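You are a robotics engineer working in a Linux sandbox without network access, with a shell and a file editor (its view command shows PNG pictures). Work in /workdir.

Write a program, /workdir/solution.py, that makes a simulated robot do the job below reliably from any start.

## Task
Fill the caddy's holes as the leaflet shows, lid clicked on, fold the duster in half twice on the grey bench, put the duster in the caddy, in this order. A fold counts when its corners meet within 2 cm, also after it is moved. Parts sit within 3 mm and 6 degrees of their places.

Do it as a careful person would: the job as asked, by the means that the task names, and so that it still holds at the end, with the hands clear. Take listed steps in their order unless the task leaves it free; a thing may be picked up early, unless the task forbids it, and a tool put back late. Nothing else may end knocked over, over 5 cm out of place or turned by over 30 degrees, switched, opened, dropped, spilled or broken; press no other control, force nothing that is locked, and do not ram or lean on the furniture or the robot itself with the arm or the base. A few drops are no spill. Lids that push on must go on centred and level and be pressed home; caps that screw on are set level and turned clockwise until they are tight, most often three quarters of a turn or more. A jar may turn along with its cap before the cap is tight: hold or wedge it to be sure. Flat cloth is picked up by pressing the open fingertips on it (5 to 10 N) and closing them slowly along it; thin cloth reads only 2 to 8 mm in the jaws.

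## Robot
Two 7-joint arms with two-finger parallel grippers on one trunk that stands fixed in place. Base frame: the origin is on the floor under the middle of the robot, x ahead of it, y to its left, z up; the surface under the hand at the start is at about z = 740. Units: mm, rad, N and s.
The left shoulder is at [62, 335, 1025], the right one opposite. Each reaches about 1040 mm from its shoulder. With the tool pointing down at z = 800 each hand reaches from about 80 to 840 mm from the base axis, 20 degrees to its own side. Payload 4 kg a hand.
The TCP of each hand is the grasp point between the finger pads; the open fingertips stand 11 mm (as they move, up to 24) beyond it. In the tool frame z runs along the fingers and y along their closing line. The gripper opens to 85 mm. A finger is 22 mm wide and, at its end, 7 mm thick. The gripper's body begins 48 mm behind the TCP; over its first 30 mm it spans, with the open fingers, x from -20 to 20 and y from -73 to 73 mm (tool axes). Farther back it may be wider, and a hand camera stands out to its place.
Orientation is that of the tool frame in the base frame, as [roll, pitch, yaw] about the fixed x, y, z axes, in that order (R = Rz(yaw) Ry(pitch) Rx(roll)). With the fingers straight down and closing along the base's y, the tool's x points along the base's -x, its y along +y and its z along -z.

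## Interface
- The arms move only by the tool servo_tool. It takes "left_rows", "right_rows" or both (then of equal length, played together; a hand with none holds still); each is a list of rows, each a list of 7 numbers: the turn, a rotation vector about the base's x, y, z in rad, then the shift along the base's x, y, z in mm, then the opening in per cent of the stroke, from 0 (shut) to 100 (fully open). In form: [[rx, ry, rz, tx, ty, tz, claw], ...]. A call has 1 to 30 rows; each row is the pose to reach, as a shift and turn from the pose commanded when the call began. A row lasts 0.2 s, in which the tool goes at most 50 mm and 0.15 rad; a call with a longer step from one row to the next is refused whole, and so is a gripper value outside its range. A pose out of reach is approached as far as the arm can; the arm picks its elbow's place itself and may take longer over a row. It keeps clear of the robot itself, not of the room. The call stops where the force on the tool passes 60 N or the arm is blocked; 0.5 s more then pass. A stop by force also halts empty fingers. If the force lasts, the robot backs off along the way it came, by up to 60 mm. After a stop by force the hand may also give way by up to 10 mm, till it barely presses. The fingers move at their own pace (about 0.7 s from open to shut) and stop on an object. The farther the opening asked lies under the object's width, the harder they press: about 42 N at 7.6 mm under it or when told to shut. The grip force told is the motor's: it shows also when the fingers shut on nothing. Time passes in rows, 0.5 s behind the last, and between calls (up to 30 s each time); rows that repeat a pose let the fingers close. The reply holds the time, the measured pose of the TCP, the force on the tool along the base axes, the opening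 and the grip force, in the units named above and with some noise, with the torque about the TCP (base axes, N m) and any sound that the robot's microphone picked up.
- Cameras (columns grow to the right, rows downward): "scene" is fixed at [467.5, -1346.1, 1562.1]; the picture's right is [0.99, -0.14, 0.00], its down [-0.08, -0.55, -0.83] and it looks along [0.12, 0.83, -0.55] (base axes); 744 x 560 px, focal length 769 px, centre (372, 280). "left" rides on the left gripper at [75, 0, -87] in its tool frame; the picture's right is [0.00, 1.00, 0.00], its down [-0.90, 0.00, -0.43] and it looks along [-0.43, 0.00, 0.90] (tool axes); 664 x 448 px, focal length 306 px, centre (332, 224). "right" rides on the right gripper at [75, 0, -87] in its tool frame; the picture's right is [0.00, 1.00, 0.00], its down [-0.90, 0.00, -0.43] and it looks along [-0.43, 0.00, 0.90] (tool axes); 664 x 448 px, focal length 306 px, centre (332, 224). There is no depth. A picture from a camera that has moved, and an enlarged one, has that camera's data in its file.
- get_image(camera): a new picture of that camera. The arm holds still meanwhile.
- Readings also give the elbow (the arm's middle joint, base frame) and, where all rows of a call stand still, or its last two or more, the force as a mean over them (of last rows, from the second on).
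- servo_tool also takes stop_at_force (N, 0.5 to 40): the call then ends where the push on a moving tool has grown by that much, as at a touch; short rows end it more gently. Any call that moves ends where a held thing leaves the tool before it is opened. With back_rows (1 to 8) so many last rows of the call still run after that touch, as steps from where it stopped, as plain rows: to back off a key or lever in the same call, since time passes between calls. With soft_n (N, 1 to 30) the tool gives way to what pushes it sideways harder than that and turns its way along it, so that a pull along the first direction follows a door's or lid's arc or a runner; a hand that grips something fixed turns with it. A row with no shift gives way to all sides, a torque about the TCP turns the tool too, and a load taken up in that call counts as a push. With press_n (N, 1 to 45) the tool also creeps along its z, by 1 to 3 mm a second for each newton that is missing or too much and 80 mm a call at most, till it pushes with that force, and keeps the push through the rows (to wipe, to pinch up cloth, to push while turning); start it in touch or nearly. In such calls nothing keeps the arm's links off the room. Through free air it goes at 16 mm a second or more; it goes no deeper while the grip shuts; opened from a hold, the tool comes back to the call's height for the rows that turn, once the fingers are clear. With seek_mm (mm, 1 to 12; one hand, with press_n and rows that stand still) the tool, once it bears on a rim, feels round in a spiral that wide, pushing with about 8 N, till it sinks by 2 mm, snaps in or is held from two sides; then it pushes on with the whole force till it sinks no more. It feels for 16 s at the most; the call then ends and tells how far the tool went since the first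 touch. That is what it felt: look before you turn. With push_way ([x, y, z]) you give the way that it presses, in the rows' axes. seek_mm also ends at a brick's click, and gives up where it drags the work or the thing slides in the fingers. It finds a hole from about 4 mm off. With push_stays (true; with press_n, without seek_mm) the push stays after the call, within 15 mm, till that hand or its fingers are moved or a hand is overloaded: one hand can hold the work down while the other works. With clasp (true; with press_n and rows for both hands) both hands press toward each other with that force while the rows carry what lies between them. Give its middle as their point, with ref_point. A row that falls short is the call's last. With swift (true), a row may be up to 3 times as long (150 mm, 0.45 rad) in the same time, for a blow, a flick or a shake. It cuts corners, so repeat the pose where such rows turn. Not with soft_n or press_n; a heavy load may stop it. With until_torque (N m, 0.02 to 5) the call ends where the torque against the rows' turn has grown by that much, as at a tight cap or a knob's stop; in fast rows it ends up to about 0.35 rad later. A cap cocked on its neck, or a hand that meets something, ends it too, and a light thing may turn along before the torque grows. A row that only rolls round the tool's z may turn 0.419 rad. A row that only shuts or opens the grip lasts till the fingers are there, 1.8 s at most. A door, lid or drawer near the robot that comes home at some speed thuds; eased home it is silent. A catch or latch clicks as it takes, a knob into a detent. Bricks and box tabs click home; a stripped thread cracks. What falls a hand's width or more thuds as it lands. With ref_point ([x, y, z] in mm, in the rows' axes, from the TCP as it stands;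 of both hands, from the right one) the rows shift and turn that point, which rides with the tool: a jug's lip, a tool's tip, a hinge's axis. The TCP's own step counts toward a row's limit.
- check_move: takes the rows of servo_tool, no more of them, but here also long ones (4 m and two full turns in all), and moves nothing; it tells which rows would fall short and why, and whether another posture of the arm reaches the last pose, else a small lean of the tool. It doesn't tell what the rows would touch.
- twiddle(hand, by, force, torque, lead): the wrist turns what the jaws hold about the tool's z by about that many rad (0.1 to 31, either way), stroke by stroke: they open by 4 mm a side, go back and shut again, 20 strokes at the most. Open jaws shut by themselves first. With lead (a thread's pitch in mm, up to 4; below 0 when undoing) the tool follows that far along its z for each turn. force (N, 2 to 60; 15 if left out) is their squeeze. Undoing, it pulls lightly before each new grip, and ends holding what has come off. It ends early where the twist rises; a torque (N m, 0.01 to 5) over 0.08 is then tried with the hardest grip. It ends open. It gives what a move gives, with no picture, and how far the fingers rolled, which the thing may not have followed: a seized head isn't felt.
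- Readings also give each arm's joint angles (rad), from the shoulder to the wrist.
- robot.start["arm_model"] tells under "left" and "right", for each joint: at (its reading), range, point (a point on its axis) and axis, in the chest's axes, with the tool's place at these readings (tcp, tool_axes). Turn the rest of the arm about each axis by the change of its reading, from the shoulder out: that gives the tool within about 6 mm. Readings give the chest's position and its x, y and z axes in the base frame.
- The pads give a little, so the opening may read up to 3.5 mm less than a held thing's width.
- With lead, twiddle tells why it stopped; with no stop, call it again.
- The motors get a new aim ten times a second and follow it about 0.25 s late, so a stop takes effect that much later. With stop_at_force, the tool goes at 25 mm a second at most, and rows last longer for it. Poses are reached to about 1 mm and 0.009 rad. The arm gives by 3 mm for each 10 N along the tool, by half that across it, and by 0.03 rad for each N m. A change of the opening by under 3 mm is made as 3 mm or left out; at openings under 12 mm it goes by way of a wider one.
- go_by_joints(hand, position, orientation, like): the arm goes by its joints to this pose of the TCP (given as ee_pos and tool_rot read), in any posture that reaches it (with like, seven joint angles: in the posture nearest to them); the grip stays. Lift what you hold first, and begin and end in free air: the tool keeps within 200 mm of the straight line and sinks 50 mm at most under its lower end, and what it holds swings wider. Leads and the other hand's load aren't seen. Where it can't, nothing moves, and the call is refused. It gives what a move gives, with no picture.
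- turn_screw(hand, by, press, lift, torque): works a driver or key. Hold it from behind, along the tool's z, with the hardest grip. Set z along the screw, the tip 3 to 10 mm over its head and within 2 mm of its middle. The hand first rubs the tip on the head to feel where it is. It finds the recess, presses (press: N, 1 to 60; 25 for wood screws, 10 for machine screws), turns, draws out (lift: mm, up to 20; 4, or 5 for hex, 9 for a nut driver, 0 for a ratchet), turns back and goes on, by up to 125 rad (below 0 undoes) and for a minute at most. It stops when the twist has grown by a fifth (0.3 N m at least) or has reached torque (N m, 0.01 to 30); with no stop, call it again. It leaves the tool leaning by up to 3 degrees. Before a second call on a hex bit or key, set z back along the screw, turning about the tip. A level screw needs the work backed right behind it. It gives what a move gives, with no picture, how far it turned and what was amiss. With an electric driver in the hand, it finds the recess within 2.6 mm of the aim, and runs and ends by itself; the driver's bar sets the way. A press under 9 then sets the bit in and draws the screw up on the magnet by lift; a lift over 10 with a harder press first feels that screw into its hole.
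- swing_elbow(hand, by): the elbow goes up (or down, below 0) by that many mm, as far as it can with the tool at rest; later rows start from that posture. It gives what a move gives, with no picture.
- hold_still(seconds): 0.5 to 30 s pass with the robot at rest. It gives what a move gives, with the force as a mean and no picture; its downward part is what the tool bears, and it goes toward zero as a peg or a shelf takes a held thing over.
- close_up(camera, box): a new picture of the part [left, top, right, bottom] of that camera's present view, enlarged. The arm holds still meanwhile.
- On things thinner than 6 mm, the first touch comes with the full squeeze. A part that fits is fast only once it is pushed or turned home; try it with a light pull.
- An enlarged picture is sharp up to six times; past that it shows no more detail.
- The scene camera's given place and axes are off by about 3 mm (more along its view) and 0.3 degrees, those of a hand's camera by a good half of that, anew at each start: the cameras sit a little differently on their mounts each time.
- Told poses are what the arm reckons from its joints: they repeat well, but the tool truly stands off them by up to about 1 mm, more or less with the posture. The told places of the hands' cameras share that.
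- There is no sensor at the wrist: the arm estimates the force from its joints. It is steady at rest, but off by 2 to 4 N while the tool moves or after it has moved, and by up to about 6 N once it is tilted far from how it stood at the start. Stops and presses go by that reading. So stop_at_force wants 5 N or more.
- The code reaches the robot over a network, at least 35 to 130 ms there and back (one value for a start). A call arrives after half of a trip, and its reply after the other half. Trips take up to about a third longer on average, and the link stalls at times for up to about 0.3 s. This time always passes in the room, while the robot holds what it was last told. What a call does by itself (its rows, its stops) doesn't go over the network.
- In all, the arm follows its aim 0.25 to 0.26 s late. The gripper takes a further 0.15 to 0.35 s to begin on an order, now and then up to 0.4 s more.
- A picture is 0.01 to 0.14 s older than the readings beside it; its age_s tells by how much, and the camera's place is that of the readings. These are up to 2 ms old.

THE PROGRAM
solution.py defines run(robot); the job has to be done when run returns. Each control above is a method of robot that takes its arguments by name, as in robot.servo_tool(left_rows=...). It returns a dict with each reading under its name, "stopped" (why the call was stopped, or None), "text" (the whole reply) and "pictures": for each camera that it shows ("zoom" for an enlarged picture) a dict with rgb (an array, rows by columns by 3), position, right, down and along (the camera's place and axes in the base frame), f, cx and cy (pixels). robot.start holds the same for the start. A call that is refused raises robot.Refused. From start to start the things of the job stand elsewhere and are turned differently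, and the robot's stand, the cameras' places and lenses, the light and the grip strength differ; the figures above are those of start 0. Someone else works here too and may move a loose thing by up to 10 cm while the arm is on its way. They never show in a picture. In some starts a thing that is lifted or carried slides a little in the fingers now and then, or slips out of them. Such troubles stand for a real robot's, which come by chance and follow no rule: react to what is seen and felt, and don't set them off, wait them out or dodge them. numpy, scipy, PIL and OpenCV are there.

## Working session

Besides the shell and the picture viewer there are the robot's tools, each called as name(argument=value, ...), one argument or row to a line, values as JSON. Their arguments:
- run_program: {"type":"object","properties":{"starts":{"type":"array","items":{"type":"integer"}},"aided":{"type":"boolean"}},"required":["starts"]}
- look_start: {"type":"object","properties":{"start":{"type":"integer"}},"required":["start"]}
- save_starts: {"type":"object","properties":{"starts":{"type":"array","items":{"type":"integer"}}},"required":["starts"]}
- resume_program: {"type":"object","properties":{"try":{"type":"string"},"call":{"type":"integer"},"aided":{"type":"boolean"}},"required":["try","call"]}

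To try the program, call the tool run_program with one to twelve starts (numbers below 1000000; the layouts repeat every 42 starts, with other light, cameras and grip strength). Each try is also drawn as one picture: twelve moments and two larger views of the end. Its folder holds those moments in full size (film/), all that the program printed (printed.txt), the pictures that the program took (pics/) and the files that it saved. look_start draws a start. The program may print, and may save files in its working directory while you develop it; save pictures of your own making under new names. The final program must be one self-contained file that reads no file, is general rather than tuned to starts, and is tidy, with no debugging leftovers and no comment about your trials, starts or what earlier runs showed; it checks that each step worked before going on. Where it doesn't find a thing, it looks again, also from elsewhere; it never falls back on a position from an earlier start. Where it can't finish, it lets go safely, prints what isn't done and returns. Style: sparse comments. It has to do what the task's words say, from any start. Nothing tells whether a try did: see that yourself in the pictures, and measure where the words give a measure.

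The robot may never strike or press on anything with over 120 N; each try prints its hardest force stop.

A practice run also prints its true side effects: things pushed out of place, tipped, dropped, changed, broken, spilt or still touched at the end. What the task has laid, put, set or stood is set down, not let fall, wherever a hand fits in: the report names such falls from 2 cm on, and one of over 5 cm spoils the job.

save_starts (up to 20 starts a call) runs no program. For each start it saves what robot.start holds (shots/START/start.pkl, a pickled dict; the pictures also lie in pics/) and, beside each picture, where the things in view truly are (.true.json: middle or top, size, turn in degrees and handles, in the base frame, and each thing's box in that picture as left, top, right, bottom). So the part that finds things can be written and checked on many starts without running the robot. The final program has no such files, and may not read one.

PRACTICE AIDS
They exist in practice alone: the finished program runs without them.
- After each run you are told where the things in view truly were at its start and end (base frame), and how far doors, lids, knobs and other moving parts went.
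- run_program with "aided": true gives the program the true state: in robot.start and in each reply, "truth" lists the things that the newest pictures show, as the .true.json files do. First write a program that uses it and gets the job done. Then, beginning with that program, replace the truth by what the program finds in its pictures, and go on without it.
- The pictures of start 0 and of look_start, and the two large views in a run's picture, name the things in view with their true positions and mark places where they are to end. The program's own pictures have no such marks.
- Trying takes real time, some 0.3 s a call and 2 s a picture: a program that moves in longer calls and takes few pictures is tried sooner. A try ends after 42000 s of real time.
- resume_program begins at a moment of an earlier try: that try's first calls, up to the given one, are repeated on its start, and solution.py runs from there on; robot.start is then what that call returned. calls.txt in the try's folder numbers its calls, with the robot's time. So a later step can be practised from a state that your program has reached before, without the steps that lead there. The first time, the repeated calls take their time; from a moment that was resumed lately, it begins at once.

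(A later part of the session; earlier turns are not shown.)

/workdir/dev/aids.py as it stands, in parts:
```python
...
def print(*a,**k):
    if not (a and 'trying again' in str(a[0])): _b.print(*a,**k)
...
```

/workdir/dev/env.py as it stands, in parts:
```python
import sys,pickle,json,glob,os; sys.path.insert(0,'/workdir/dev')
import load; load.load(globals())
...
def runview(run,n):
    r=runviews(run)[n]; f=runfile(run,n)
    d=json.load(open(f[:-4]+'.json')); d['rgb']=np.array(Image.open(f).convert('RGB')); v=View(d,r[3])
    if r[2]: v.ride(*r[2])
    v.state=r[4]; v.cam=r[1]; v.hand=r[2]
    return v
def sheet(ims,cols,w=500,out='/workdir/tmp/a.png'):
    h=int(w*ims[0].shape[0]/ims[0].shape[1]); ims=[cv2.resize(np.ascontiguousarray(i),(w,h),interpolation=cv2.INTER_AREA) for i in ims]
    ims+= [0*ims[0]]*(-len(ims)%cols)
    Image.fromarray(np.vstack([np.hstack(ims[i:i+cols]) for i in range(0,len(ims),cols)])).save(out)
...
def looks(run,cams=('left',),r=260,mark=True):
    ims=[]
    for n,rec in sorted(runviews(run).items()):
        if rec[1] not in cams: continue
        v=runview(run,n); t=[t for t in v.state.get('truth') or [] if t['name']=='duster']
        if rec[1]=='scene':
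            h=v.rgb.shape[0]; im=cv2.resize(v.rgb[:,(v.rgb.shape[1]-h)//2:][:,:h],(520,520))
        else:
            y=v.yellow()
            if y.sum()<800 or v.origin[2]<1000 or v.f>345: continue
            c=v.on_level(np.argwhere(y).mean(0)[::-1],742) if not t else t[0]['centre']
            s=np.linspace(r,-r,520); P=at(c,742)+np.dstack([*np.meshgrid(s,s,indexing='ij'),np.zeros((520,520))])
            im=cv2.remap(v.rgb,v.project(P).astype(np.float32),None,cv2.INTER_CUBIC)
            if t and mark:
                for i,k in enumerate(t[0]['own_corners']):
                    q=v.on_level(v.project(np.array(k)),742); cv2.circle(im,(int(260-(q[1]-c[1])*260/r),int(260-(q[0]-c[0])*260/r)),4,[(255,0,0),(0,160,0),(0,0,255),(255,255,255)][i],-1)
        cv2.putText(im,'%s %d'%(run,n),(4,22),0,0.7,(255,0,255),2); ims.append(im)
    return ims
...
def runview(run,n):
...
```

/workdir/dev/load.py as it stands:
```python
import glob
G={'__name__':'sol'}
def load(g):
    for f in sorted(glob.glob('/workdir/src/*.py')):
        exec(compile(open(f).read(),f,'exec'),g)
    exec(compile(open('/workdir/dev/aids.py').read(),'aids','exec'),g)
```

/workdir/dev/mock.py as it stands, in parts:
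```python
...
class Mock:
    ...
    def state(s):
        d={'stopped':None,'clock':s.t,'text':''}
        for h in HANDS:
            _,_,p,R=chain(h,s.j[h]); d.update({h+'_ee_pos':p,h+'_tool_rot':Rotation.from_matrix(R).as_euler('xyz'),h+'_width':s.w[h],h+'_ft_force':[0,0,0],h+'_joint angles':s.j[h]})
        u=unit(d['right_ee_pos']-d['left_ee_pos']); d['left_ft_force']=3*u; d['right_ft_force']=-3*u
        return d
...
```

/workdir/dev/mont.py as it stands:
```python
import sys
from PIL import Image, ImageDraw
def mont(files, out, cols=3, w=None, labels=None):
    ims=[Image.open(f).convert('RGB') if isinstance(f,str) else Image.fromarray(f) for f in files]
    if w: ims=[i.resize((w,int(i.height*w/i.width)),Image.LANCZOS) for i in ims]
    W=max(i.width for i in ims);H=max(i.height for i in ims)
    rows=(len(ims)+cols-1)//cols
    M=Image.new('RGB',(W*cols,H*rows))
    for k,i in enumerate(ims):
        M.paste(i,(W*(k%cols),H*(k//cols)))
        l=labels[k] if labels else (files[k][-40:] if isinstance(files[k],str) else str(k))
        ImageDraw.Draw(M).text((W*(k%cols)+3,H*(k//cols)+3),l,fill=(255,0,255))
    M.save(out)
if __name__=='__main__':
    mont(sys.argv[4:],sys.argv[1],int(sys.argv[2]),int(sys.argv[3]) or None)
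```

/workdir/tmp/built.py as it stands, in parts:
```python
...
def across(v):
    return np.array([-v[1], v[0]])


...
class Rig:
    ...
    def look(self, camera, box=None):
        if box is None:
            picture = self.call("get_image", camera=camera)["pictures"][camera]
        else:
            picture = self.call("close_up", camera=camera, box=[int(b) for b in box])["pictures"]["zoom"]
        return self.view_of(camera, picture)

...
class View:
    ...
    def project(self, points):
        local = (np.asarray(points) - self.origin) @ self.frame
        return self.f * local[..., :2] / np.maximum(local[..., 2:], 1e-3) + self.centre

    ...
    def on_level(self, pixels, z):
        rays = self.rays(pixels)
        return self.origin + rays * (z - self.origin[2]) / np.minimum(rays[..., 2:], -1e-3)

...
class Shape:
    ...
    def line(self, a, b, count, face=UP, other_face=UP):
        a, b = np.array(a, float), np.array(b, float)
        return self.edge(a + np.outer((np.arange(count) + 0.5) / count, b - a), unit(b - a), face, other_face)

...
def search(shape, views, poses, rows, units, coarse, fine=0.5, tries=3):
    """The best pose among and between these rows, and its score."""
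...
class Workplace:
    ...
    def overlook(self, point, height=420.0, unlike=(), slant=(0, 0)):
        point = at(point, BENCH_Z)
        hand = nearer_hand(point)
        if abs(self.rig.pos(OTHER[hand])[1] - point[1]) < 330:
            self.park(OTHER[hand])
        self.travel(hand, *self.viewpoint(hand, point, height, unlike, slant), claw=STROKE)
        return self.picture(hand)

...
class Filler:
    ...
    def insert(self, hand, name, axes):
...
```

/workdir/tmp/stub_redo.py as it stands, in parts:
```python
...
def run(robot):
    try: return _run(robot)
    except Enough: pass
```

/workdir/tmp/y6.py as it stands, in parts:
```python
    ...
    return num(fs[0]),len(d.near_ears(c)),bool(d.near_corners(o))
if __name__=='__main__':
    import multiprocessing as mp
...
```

View /workdir/tmp/a.png

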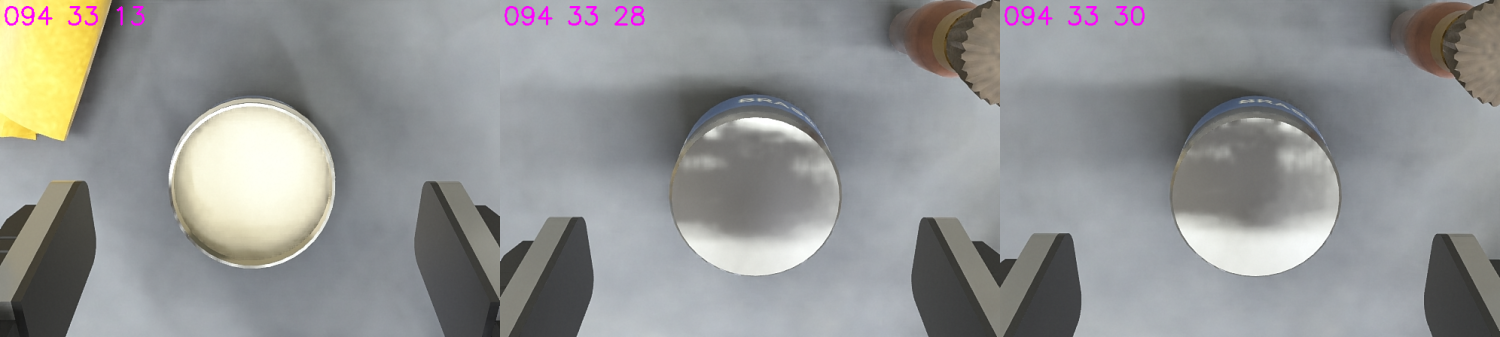

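```bash
cd /workdir && cat > dev/passes.py <<'EOF'
import sys,re,glob
for f in sorted(glob.glob('/workdir/runs/%s_start*/notes.txt'%sys.argv[1])):
    if len(sys.argv)>2 and f.split('start')[1].split('/')[0] not in sys.argv[2:]: continue
    o=''; on=False; k='c'
    for l in open(f):
        if '] NEAT' in l:
            on=True; m=re.search(r'\[(\d+) .*NEAT (\d) \[(.*)\] ([\d.]+) (\w+) gap ([\d.]+)',l); a,b=map(float,m[3].split())
            o+=' | %s'%(('%.2f'%(a*b*float(m[4])/312**2))[1:] if m[2]=='0' else '%s:GAP%d'%(m[2],float(m[6])))
        elif not on: continue
        elif 'KINDS' in l: k=l.split()[3]
        elif 'SAY' in l: o+=' '+l.split()[3]
        elif 'PASS' in l:
            m=re.search(r'PASS (\w+) ([\d.]+) 0 (\[.*?\]) ',l); o+=' %s%d'%(k,float(m[2]))+''.join('abcd'[t[0]] if t[1]<56 else '-' for t in eval(m[3])); k='c'
        elif '] span' in l: o+=' s%d'%float(l.split()[-1])
        elif 'TROUBLE' in l: o+=' !'+(l.split('TROUBLE')[1][5:25].strip() if 'not in the jaws' not in l else '')
    print(f.split('/')[-2],o)
EOF
python3 dev/passes.py 094; cat > tmp/s.py <<'EOF'
# looks of an aided run with true corners and the pinches made: s.py cols w RUN a-b
import sys,re; sys.path.insert(0,'/workdir/dev')
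from env import *
def look_calls(run):
    return [int(re.match(r'\[(\d+)',l)[1]) for l in open(f'/workdir/runs/{run}/notes.txt') if '] LOOK' in l]
def pinches(run,n):
    for l in open(f'/workdir/runs/{run}/trace.txt'):
        k=int(l.split()[0])
        if k>n and 'get_image' in l: return []
        if k>n and 'press_n' in l:
            return [(np.array(m[1].split(),float),math.radians(float(m[2]))) for m in re.finditer(r'[lr] \[([-\d. ]+)\] hd(-?\d+)',l)]
def tile(run,i,n,r=220,N=480):
    v=runview(run,n-1); c=v.on_level(v.size/2,742)
    s=np.linspace(r,-r,N); P=at(c,745)+np.dstack([*np.meshgrid(s,s,indexing='ij'),np.zeros((N,N))])
    im=cv2.remap(v.rgb,v.project(P).astype(np.float32),None,cv2.INTER_CUBIC)
    f=lambda q:(int(N/2-(q[1]-c[1])*N/2/r),int(N/2-(q[0]-c[0])*N/2/r))
    t=[t for t in v.state['truth'] if t['name']=='duster'][0]
    for j,k in enumerate(t['own_corners']):
        cv2.circle(im,f(k),3,(0,0,255),-1); cv2.putText(im,'abcd'[j],f(k),0,.8,(0,0,255),2)
    for p,h in pinches(run,n): cv2.line(im,f(p[:2]+31*across(way(h))),f(p[:2]-31*across(way(h))),(255,0,0),2)
    cv2.putText(im,'%s:%d'%(run[9:],i),(4,34),0,1.1,(255,0,255),2); return im[40:-40]  if 0 else im
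if __name__=='__main__':
    ims=[]
    for a in sys.argv[3:]:
        if 'start' in a: run=a; L=look_calls(a); continue
        lo,_,hi=a.partition('-'); ims+=[tile(run,i,L[i]) for i in range(int(lo),min(len(L),int(hi or lo)+1))]
    sheet(ims,int(sys.argv[1]),int(sys.argv[2]))
EOF
python3 tmp/s.py 6 330 094_start104 0-23
```

```text
094_start100  | .19 C10ac s230 | .30 C9ca s278 | .38 C4dc s191 | .57 H5-d s55 | .48 H4-b s129 | .79 | 1:GAP12 | 2:GAP12 | 3:GAP12
094_start101  | .20 C9ac s201 | .31 C9bc s191 | .38 H7a- s96 | .19 C11da s139 | .20 C4b | .20 C15d- s123 | .17 C16da s243 | .32 C9cb s174 | .46 H5-a s97 | .43 H7-b s60 | .30 C8ca s287 | .36 H7cb s51 | .19 T13-d s101 | .20 T12cd s181 | .27 C7dc s219 | .36 C7cb s179 | .48 H4-a s108 | .49 C5ba s186 | .36 C7cd s182 | .25 C10bd s257 | .25 T13db s94 | .27 C8bd s210 | .36 C6bd s237 | .56 H3c- s188 | .82 N | .85 N | .85 H3-a s187 | .75 | 1:GAP16 | 2:GAP15 | 3:GAP18 c1- | .39
094_start104  | .19 C10ac s178 | .25 T12a- s215 | .37 H8bd s50 | .34 T11-b s173 | .30 C2a | .39 H7c- s59 | .32 C10ca s265 | .36 C7cd s186 | .37 T9ba s94 | .24 C11ca s142 | .18 T4d | .32 C8cd s195 | .29 C5bd ! | .27 T12dc s138 | .25 T12-c s108 | .22 C15b- s127 | .30 C2b | .29 H8-d s103 | .34 C6-- s219 | .40 C7db s304 | .44 C7dc s216 | .43 C7db s224 | .23 T11dc s157 | .23 H14b- s121 | .24 C11bd s236 | .37 T8ba s158 | .32 C2c | .21 C11db s180 | .21 T12ba s96 | .20 C11bd s186 | .24 T10d- s112 | .39 C9c- s238 | .23 C2d | .28
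094_start105  | .17 C10ca s214 | .23 T12-- ! | .23 T14b- s126 | .16 C14bc s183 | .19 C3c | .36 T7-b s181 | .45 H5-b s70 | .38 C6db s233 | .30 C8dc s196 | .54 C2ab s248 | .75 | 1:GAP4 | 2:GAP12 | 3:GAP13
094_start108  | .20 C12ca s221 | .41 C8b- ! | .40 T10d- s175 | .32 C5bc s240 | .55 H4-a s96 | .48 H4da s119 | .61 H4c- s140 | .75 H3ab s202 | .79 | 1:GAP7 | 2:GAP8 | 3:GAP9
094_start25  | .23 T12a- s112 | .33 C7ac s185 | .30 C6ad s214 | .44 C6-c s292 | .40 C5bc s246 | .63 C3ad s224 | .78 | 1:GAP10 !duster's edge did no | 1:GAP5 | 2:GAP9 c1- | .24 H9-c s124 | .22 C9-a s206 | .18 C14cb s259 | .35 C5bd s209 | .66 H4c- s131 | .70 H4-- s80 | .51 H5b- s107 | .57 H6-d s118 | .56 H5-d s81 | .56 H5-- s104 | .66 H4-- s145 | .64 H5a- s104 | .61 H4b- s162 | .77 EAR s269 | .99 !duster's edge did no | .00 N | .02 C1da s238 | .86 H2-c s209 | .88 N | .87 N | .87 EAR s249 | .00 N | .02 N | .01 H3-c s156 | .78 EAR s267 | .01 H2bc ! | .95 | 1:GAP24 H3-a s183 | .39 C6db s244 | .53 H4a- s102 | .56 H4-b s146 | .70
094_start26  | .22 C11ca s280 | .31 C7dc s216 | .28 C9ac s265 | .23 C9ac s199 | .24 C4d | .16 C11ac s242 | .23 C11ba s123 | .22 C9ca s258 | .27 T12dc s161 | .38 H7b- s97 | .45 C6bc s168 | .54 H5d- s114 | .59 T8c- s128 | .31 C9b- s150 | .18 C11d- s139 | .22 T13ca s112 | .19 C3d | .18 C2- | .17 C15-c s116 | .17 C16ab s69 | .23 C13db s160 | .21 T13-a s83 | .25 C9dc s226 | .24 T3d | .23 H9bc s72 | .18 C11dc s188 | .25 C10dc s233 | .31 C11db s181 | .27
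094_start31  | .22 C9ac s216 | .32 H5d- s71 | .22 H11da s46 | .16 C14bd s99 | .16 C5a | .21 C8-a s211 | .22 T10-d s161 | .41 C6cb s215 | .34 C8cb s198 | .37 C6da s269 | .29 C1c | .26 C7ca s222 | .27 C11ad s230 | .30 C6bd s175 | .22 T12ad s142 | .38 C6bc s201 | .65 C3ad s206 | .81 | 1:GAP12 | 2:GAP9 | 3:GAP5
094_start32  | .19 C9ac s232 | .23 H11bd s97 | .19 C13ac s192 | .26 H9bd s333 | .49 C4ba s251 | .74 | 1:GAP18 | 2:GAP10 | 3:GAP9 c1- | .32 !duster's corner is n | .31 H9d- s107 | .28 C9db s215 | .27 C8cd s192 | .26 T9db s168 | .21 T3d | .30 C6bd s224 | .27 T11-b s93 | .23 C10bd s196 | .29 C7b- s230 | .29 C6-b s246 | .36 C4cd s331 | .49 C4da s184 | .64 H4dc s131 | .68 | 1:GAP3 | 2:GAP8 | 3:GAP10
094_start33 
094_start34  | .20 C10ac s217 | .31 C7dc s176 | .42 H6bd s85 | .60 H5b- s86 | .46 C4cb s245 | .74 | 1:GAP5 | 2:GAP8 c1- | .26 H7d- s69 | .20 C11bc s226 | .25 T9-- s208 | .40 C6ac s324 | .33 C6ad s223 | .82 N | .83 N | .83 H3-c s168 | .81 | 1:GAP12 | 2:GAP14 | 3:GAP11
094_start36 
```

View /workdir/tmp/a.png

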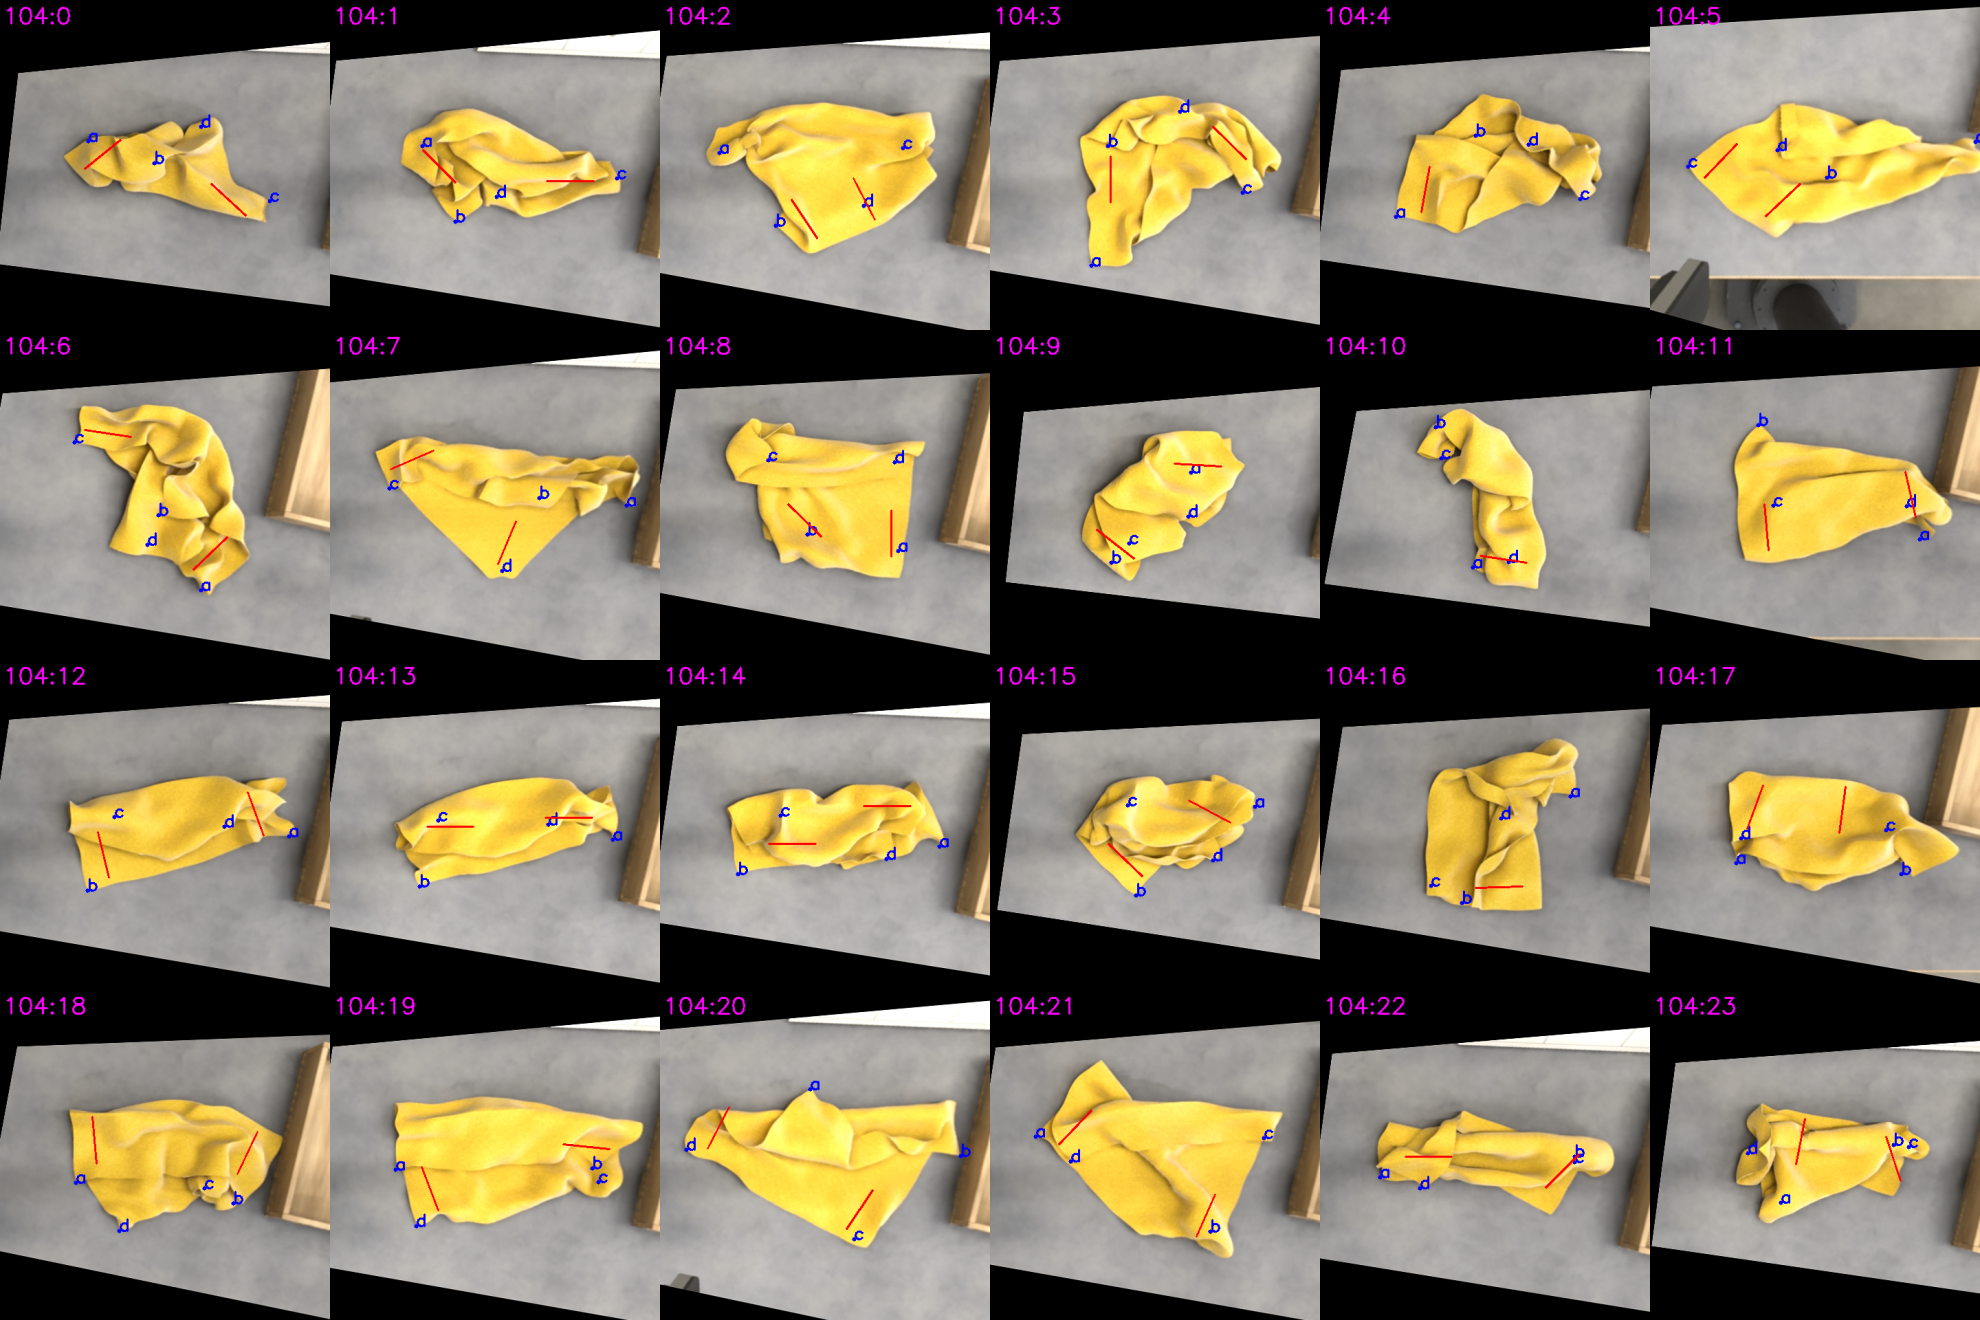

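```bash
cd /workdir
python3 tmp/s.py 6 300 094_start25 12-35; grep -h pulls runs/094_start104/notes.txt | sed -n '1p;6p;7p;17p;18p' | sed 's/  */ /g' | cut -c1-200;  grep -h pulls runs/094_start31/notes.txt | tail -2 | sed 's/  */ /g' | cut -c1-200; grep -h pulls runs/094_start101/notes.txt | sed -n '2p;7p;14,17p' | sed 's/  */ /g' | cut -c1-200
```

```text
[133 t229] pulls 168.61 188.61 [-0.85 -0.25 0.65 0.55 2. 4.06]
[270 t519] pulls 199.30 275.30 [-1.15 0.1 -0.1 0.3 0.05 0.54 0.45 -0. -0.26 0.6 0.35 1.75 2.25]
[296 t570] pulls 152.64 196.64 [-0.4 0.45 -0.25 -0.05 1.05 -0.2 0.1 1.25 1.75]
[592 t1206] pulls 206.79 234.79 [-1.2 0.26 0.05 0.1 0.55 1.26 2.41]
[613 t1251] pulls 163.63 167.63 [-1.45 -0.8 0. 1.85]
[500 t996] pulls 167.35 211.35 [-0.01 -0.61 0.04 0.59 1.04 0.25 0.09 0.7 2.56]
[521 t1044] pulls 188.68 216.68 [-0.9 -0.15 -1.05 0.15 0.8 1.35 5.39]
[172 t304] pulls 181.41 201.41 [-0.1 0.25 0.7 0.35 0.8 5.1 ]
[322 t606] pulls 172.51 184.51 [0.65 1.35 1.81 2.44 4.88]
[498 t972] pulls 193.99 229.99 [-0.55 0.74 1.25 0.84 1.39 1.19 2.29 3.19]
[522 t1018] pulls 161.08 189.08 [0.45 0.45 0.55 0.2 0.4 2.2 5.5 ]
[542 t1064] pulls 98.18 118.18 [-1.2 1.05 1.4 0.85 2.85 6.3 ]
[562 t1106] pulls 176.87 196.87 [-0.55 0.4 1.2 1.15 1.35 4.94]
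```

View /workdir/tmp/a.png

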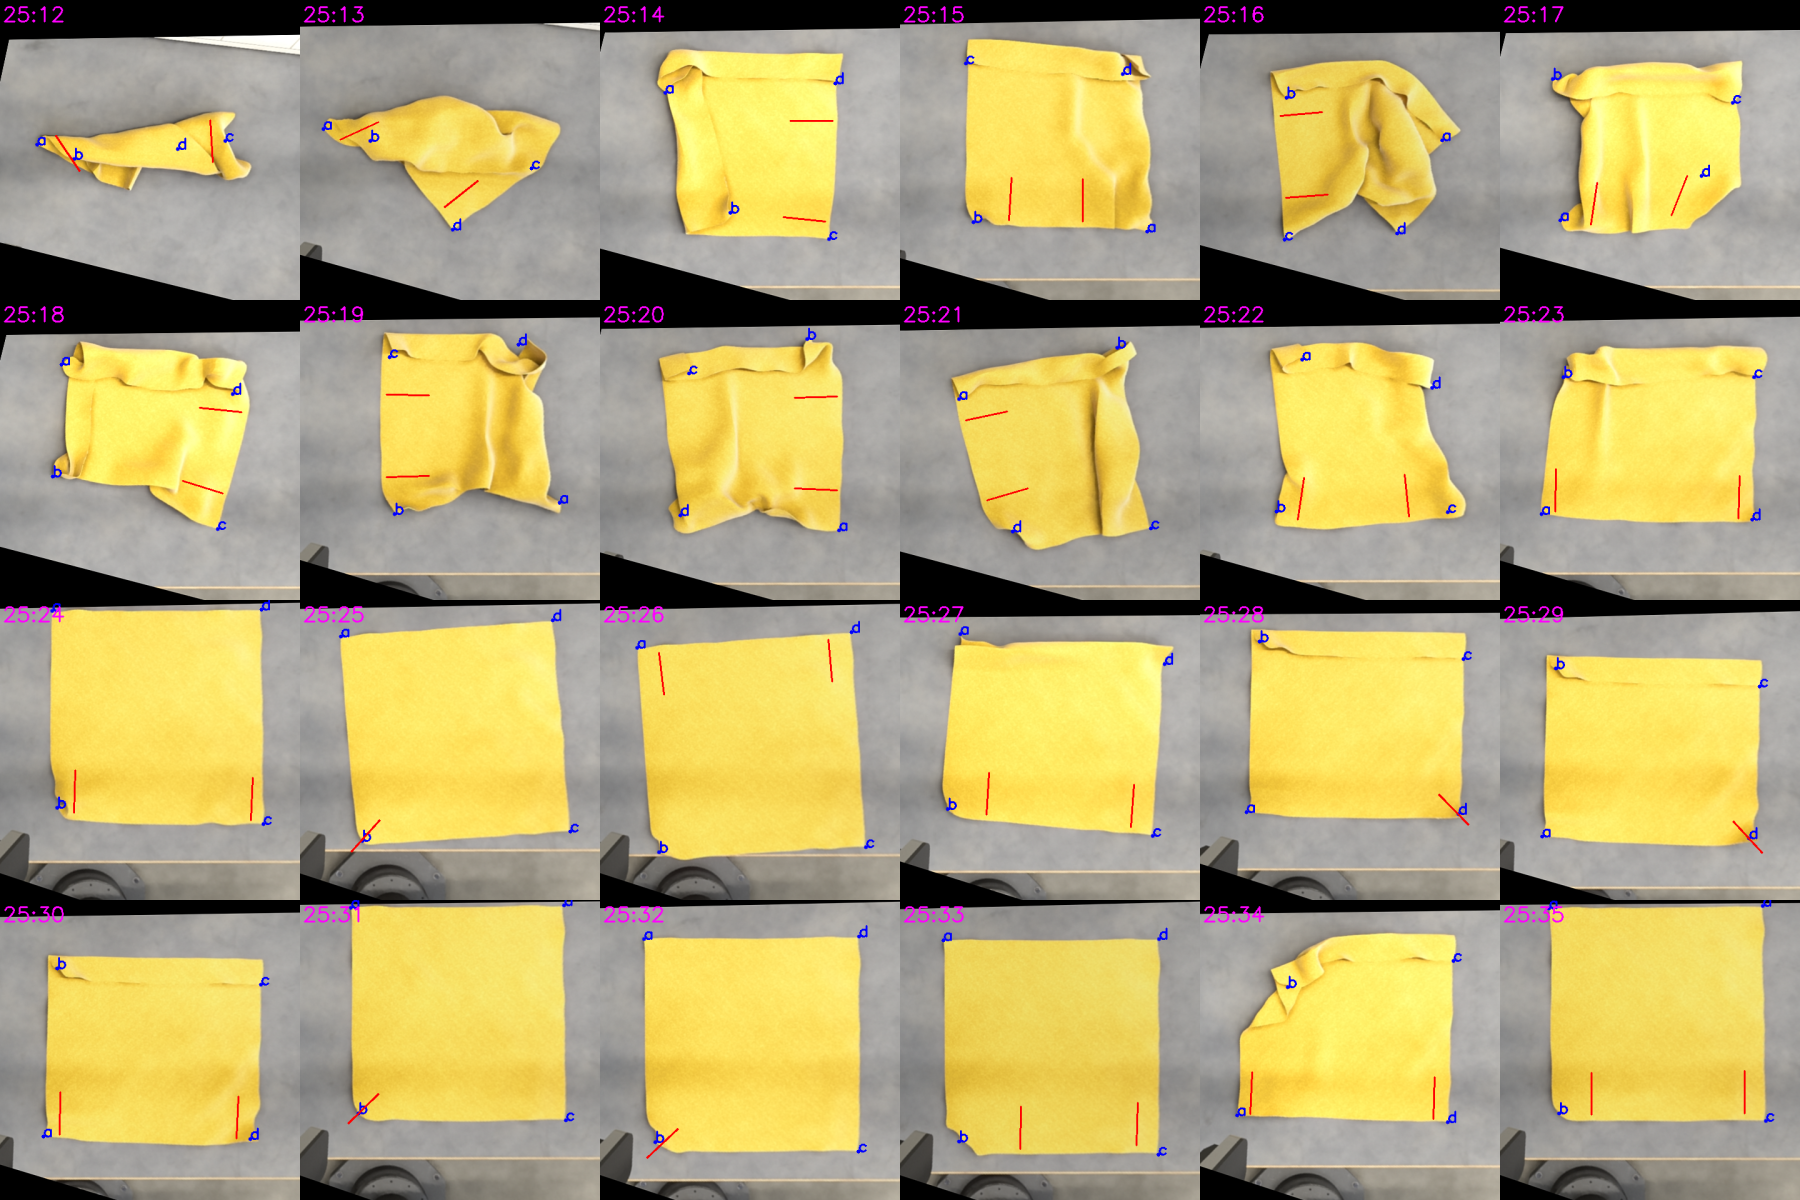

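```bash
cd /workdir && ls && wc -l src/*.py && cat src/f_cloth.py
```

```text
dev
keep
pics
runs
shots
solution.py
src
start0
tmp
   314 src/a_motion.py
   386 src/b_vision.py
   386 src/c_world.py
   471 src/d_parts.py
   136 src/e_outline.py
   250 src/f_cloth.py
   272 src/g_brink.py
   410 src/h_duster.py
    32 src/i_run.py
  2657 total
PRESS = {"press_n": 10, "push_way": [0, 0, -1]}


class Slipped(Failed):
    pass


def tip_pose(tip, axes, width=2.0):
    """The pose of a hand whose fingertips are at a point."""
    return tip - fingertip(width) * axes[:, 2] + (8 * abs(axes[2, 0]) + (width / 2 + 6) * abs(axes[2, 1])) * UP, axes


def gap(balls, others):
    return float((np.linalg.norm(balls[:, None, :3] - others[:, :3], axis=2) - others[:, 3] - balls[:, 3:]).min())


def posed_arm(hand, pos, axes, width, joints=None):
    joints = plain_posture(hand, pos, axes) if joints is None else joints
    return np.r_[placed(hand_balls(width), pos, axes), forearm_balls(hand, joints)]


def moved(spot, start, goal):
    """Where a spot (x, y, yaw) gets to as it rides with a frame from start to goal."""
    return at(out_of(goal, into(start, spot)), spot[2] + goal[2] - start[2])


def ahead(frame, by):
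    return frame + at(by * way(frame[2]), 0)


def corners_of(edge, length):
    """The corners at the right and at the left end of an edge."""
    return [at(out_of(edge, (0, side * length / 2)), edge[2] + side * math.pi / 4) for side in (-1, 1)]


def corner_spot(tip, edge):
    """Where to pinch a corner so that the ridge runs along the held edge."""
    side = math.copysign(math.pi / 4, wrap(tip.outward - edge))
    return at(tip.point - RIDGE * way(tip.outward - side) - 30 * way(tip.outward + side), tip.outward + side)


def carrying(hand, spot, height, tilt=0.0):
    """The cost and the pose of the easy way nearest to a tilt to have the fingertips over a spot (x, y, heading)."""
    outward = unit(spot[:2] - SHOULDER[hand][:2])
    poses = [(abs(lean), tip_pose(at(spot, BENCH_Z + height), leaning(spot[2], tilt + lean * outward))) for lean in np.arange(-4, 12) / 10]
    return cheapest([(lean + 2 * strain(hand, *pose) ** 6, pose) for lean, pose in poses])


def splay(spots, hand, more):
    """The lean that keeps a hand off the other one."""
    inward = spots.get(OTHER[hand], spots[hand])[:2] - spots[hand][:2]
    return unit(inward) * max(0.0, 240 - norm(inward)) / 420 + more * unit(unit(inward) - [0, SIDE[hand]])


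class Hands:
    """Pinches cloth up, carries it and lets it go. A spot is x, y and the heading of a hand."""

    def __init__(self, place):
        self.place, self.rig = place, place.rig
        self.opening = 60.0

    def tip(self, hand):
        return self.rig.pos(hand) + fingertip(self.rig.width(hand)) * self.rig.axes(hand)[:, 2]

    def fault(self, routes, width):
        """By how much the arms would miss their room or their reach on these routes."""
        rig, tracks = self.rig, {hand: [] for hand in routes}
        for legs in zip(*(rig.legs(hand, goals) for hand, goals in routes.items())):
            count = max(2 + int(length / 35 + angle / 0.25) for _, length, angle in legs)
            for hand, (pose, _, _) in zip(routes, legs):
                tracks[hand] += map(pose, np.linspace(0, 1, count)[1:])
        arms, worst = {hand: itertools.repeat(self.place.arm_balls(hand)) for hand in HANDS}, 0.0
        for hand, poses in tracks.items():
            postures = rehearse(hand, rig.joints(hand), poses)
            arms[hand] = [posed_arm(hand, *pose, width, joints) for pose, joints in zip(poses, postures)]
            worst = max(worst, 2 - self.place.clearance(np.concatenate(arms[hand])), 60 * (max(map(joint_strain, postures)) - 1.3))
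            worst > 0 and note("FAULT", hand, self.place.clearance(np.concatenate(arms[hand])), max(postures, key=joint_strain), int(np.argmax(list(map(joint_strain, postures)))), len(postures))
        min(map(gap, arms["left"], arms["right"])) < 12 and note("FAULT gap", min(map(gap, arms["left"], arms["right"])), np.argmin(list(map(gap, arms["left"], arms["right"]))), len(poses))
        return max(worst, 12 - min(map(gap, arms["left"], arms["right"])))

    def approaches(self, poses):
        """Routes for both hands to their poses: straight, or with one hand coming in last from its own side."""
        yield {hand: [pose] for hand, pose in poses.items()}
        for share, late in itertools.product((0.3, 0.7), HANDS):
            pos, axes = poses[late]
            aside = pos + share * (PARK[late][0] - pos)
            swing = wrap(bearing(aside - SHOULDER[late]) - bearing(pos - SHOULDER[late]))
            yield {late: [(aside, turn(swing * UP) @ axes), poses[late]], OTHER[late]: [poses[OTHER[late]]] * 2}

    def go(self, poses, claw):
        """Brings both empty hands to their poses."""
        rig = self.rig
        for allowed in (0, 6):
            for hand in HANDS:
                self.place.straighten(hand, 25 - 3 * allowed)
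            routes = next((one for one in self.approaches(poses) if self.fault(one, claw) <= allowed), None)
            if routes:
                rig.follow(routes, dict.fromkeys(HANDS, claw))
                if all(rig.is_at(hand, *poses[hand]) for hand in HANDS):
                    return
            self.withdraw()
        raise Failed("the hands did not reach their places")

    def withdraw(self):
        """Takes the hands away from each other and parks them."""
        for hand in sorted(HANDS, key=lambda hand: self.fault({hand: [PARK[hand]]}, STROKE)):
            route = {hand: [(0.6 * self.rig.pos(hand) + 0.4 * PARK[hand][0], None)]}
            if self.fault(route, self.rig.width(hand)) <= 8:
                self.rig.follow(route)
            self.place.park(hand)

    def stances(self, hand, spot, heading):
        """The ways to set a hand's fingertips on a spot, as (cost, axes, balls)."""
        found = []
        for pitch in (0, 0.1, -0.1, 0.2, -0.2, 0.4, -0.4, 0.6, -0.6, 0.8):
            pos, axes = tip_pose(at(spot, BENCH_Z), leaning(heading, pitch * way(spot[2])), self.opening)
            effort = max(strain(hand, pos, axes), strain(hand, pos + 70 * UP, axes))
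            if effort < 1:
                balls = posed_arm(hand, pos, axes, self.opening)
                room = self.place.clearance(balls)
                balls[-4:, 3] += (15, 28, 35, 35)  # the elbow may sag
                if room > 4:
                    found.append((1.5 * effort ** 2 + max(2 * pitch, -5 * pitch) + max(0, 15 - room) / 6, axes, balls))
        return found

    def plan(self, spots, ends):
        """The cost and the (spot, axes) of the best pinches at these spots, or half a turn from them, that can be taken to the ends."""
        choices = []
        for hand, spot in spots.items():
            choices.append([])
            for swing in ([0, 0, 0], [0, 0, math.pi]):
                roll = wrap(spot[2] + swing[2] - bearing(spot[:2] - SHOULDER[hand][:2]))
                last = roll + ends[hand][2] - spot[2] - wrap(bearing(ends[hand] - SHOULDER[hand]) - bearing(spot - SHOULDER[hand]))
                stances = self.stances(hand, spot, spot[2] + swing[2]) if abs(last) < 2.3 else []
                later = carrying(hand, ends[hand] + swing, 0)[0] if stances else math.inf
                if later < 2.5:
                    choices[-1] += [(cost + later + 0.2 * (abs(roll) + abs(last)), spot + swing, *rest) for cost, *rest in stances]
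        for chosen in sorted(itertools.product(*choices), key=lambda some: sum(option[0] for option in some)):
            if len(chosen) == 1 or gap(chosen[0][3], chosen[1][3]) > 18:
                return sum(option[0] for option in chosen), {hand: option[1:3] for hand, option in zip(spots, chosen)}
        return math.inf, None

    def over(self, plan, height):
        return {hand: tip_pose(at(spot, BENCH_Z + height), axes, self.opening) for hand, (spot, axes) in plan.items()}

    def stroke(self, shifts, opening, rows, **options):
        """Moves the fingertips evenly along the bench while the jaws go to an opening."""
        rig = self.rig
        rig.play({hand: [(rig.pos(hand) + t * at(shift, 0), rig.axes(hand), rig.claw[hand] + t * (opening - rig.claw[hand]))
                         for t in np.minimum(np.arange(1, rows + 2) / rows, 1)] for hand, shift in shifts.items()}, **options)

    def lift(self, hands, by=70, speed=120):
        self.rig.follow({hand: [(self.rig.pos(hand) + by * UP, None)] for hand in hands}, speed=speed)

    def touch(self, plan, thickness):
        for height, speed in ((thickness + 6, 80), (thickness, 14)):
            self.rig.follow({hand: [pose] for hand, pose in self.over(plan, height).items()}, speed=speed)
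        self.rig.jaws(dict.fromkeys(plan, self.opening), 1, **PRESS)

    def alight(self, spot, end, opening, thickness):
        """Presses the open fingertips of the handier hand on a spot from which they can go to an end; gives the plan."""
        self.opening = opening
        plan = cheapest([self.plan({hand: spot}, {hand: end}) for hand in HANDS])[1]
        if plan is None:
            raise Failed("no hand gets at the duster")
        self.go({**PARK, **self.over(plan, 70)}, opening)
        self.touch(plan, thickness)
        return plan

    def nip(self, spot):
        """Shuts the jaws on a turned-in corner, which makes it spring out."""
        plan = self.alight(spot, spot, 44.0, 2)
        self.stroke(dict.fromkeys(plan, (0, 0)), 0, 11, **PRESS)
        self.lift(plan, 10)
        self.rig.jaws(dict.fromkeys(plan, 40), 3)
        self.lift(plan, 100)

    def pinch(self, plan, shifts):
        """Presses the open fingertips on their spots, shuts them along the bench and lifts what they have gathered."""
        rig = self.rig
        self.touch(plan, 1)
        self.stroke(shifts, 0, 11, **PRESS)
        for _ in range(2):
            stuck = {hand: rig.width(hand) for hand in plan if rig.width(hand) > 20}
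            if stuck:
                rig.claw.update(stuck)
                rig.jaws(dict.fromkeys(stuck, 0), 7, **PRESS)
        note("shut", [rig.width(h) for h in plan])
        self.lift(plan, 40, 60)
        note("pinched", [rig.width(h) for h in plan], [round(float(rig.axes(h)[2, 0]), 1) for h in plan])
        self.check_hold(plan)

    def check_hold(self, hands):
        if min(map(self.rig.width, hands)) < 0.5:
            raise Slipped("the duster is not in the jaws")

    def sweep(self, choices, speed=130, tilt=0.0):
        """Carries the cloth through the first list of stops that the arms have room for; a stop is a height and spots."""
        for stops, more in itertools.product(choices, (0, 0.15, 0.3, 0.5)):
            routes = {hand: [carrying(hand, spots[hand], height, tilt + splay(spots, hand, more))[1] for height, spots in stops]
                      for hand in stops[0][1]}
            if self.fault(routes, 2) <= 10 * more:
                break
        else:
            raise Failed("the arms have no room to carry the duster")
        try:
            self.rig.reach(routes, speed=speed)
        finally:
            self.check_hold(routes)

    def release(self, hands, direction, depth, rise=4):
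        """Lets a held edge slide off the leading fingers and wipes it down with the others."""
        steps = (0, 0), (0, 0), (0, 1), (3, 4), (depth + 15, rise), (depth + 20, 80)
        routes = {hand: [(self.rig.pos(hand) + at(forward * direction, up), None) for forward, up in steps] for hand in hands}
        self.rig.follow(routes, dict.fromkeys(hands, 26), 40)

    def span(self):
        return norm(self.tip("left") - self.tip("right"))

    def stretch(self, most):
        """Takes the hands apart in small steps until the cloth between them pulls; the first steps show the slack reading."""
        rig, span, pulls = self.rig, self.span(), []
        line, poses = unit(self.tip("left") - self.tip("right")), {hand: (rig.pos(hand), rig.axes(hand)) for hand in HANDS}
        for now in np.arange(min(span, most) - 20, most + 1, 8):
            rig.play({hand: [(pos + (now - span) / 2 * SIDE[hand] * line, axes, 0)] * 3 for hand, (pos, axes) in poses.items()})
            self.check_hold(HANDS)
            pulls.append((rig.force("right") - rig.force("left")) @ line / 2)
            if len(pulls) > 3:
                before, pull = pulls[-2:] - np.median(pulls[1:-1])
                if pull > 2.2 or min(before, pull) > 1:
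                    break
        note("pulls", span, now, np.array(pulls))
        return now - 10

    def let_go(self, middle):
        """Sets down whatever the hands hold of the duster round a place."""
        rig = self.rig
        shut = [hand for hand in HANDS if rig.claw[hand] == 0]
        full = [hand for hand in shut if rig.width(hand) > 0.5]
        held = np.mean([self.tip(hand) for hand in full], 0) if full else at(middle, BENCH_Z)
        if held[2] > BENCH_Z + 60:
            for share, height in ((1, 25), (0.6, 60), (0.3, 60), (1, 200)):
                spots = {hand: at(self.tip(hand)[:2] + share * (middle - held[:2]), split_axes(rig.axes(hand))[0]) for hand in shut}
                routes = {hand: [carrying(hand, spots[hand], h)[1] for h in (held[2] - BENCH_Z, height)] for hand in shut}
                if self.fault(routes, 50) <= 2:
                    rig.follow(routes, speed=120)
                    break
        if shut:
            rig.jaws(dict.fromkeys(shut, 50), 3)
        rig.follow({hand: [(at(rig.pos(hand), max(rig.pos(hand)[2], 870)), None)] for hand in HANDS})
```

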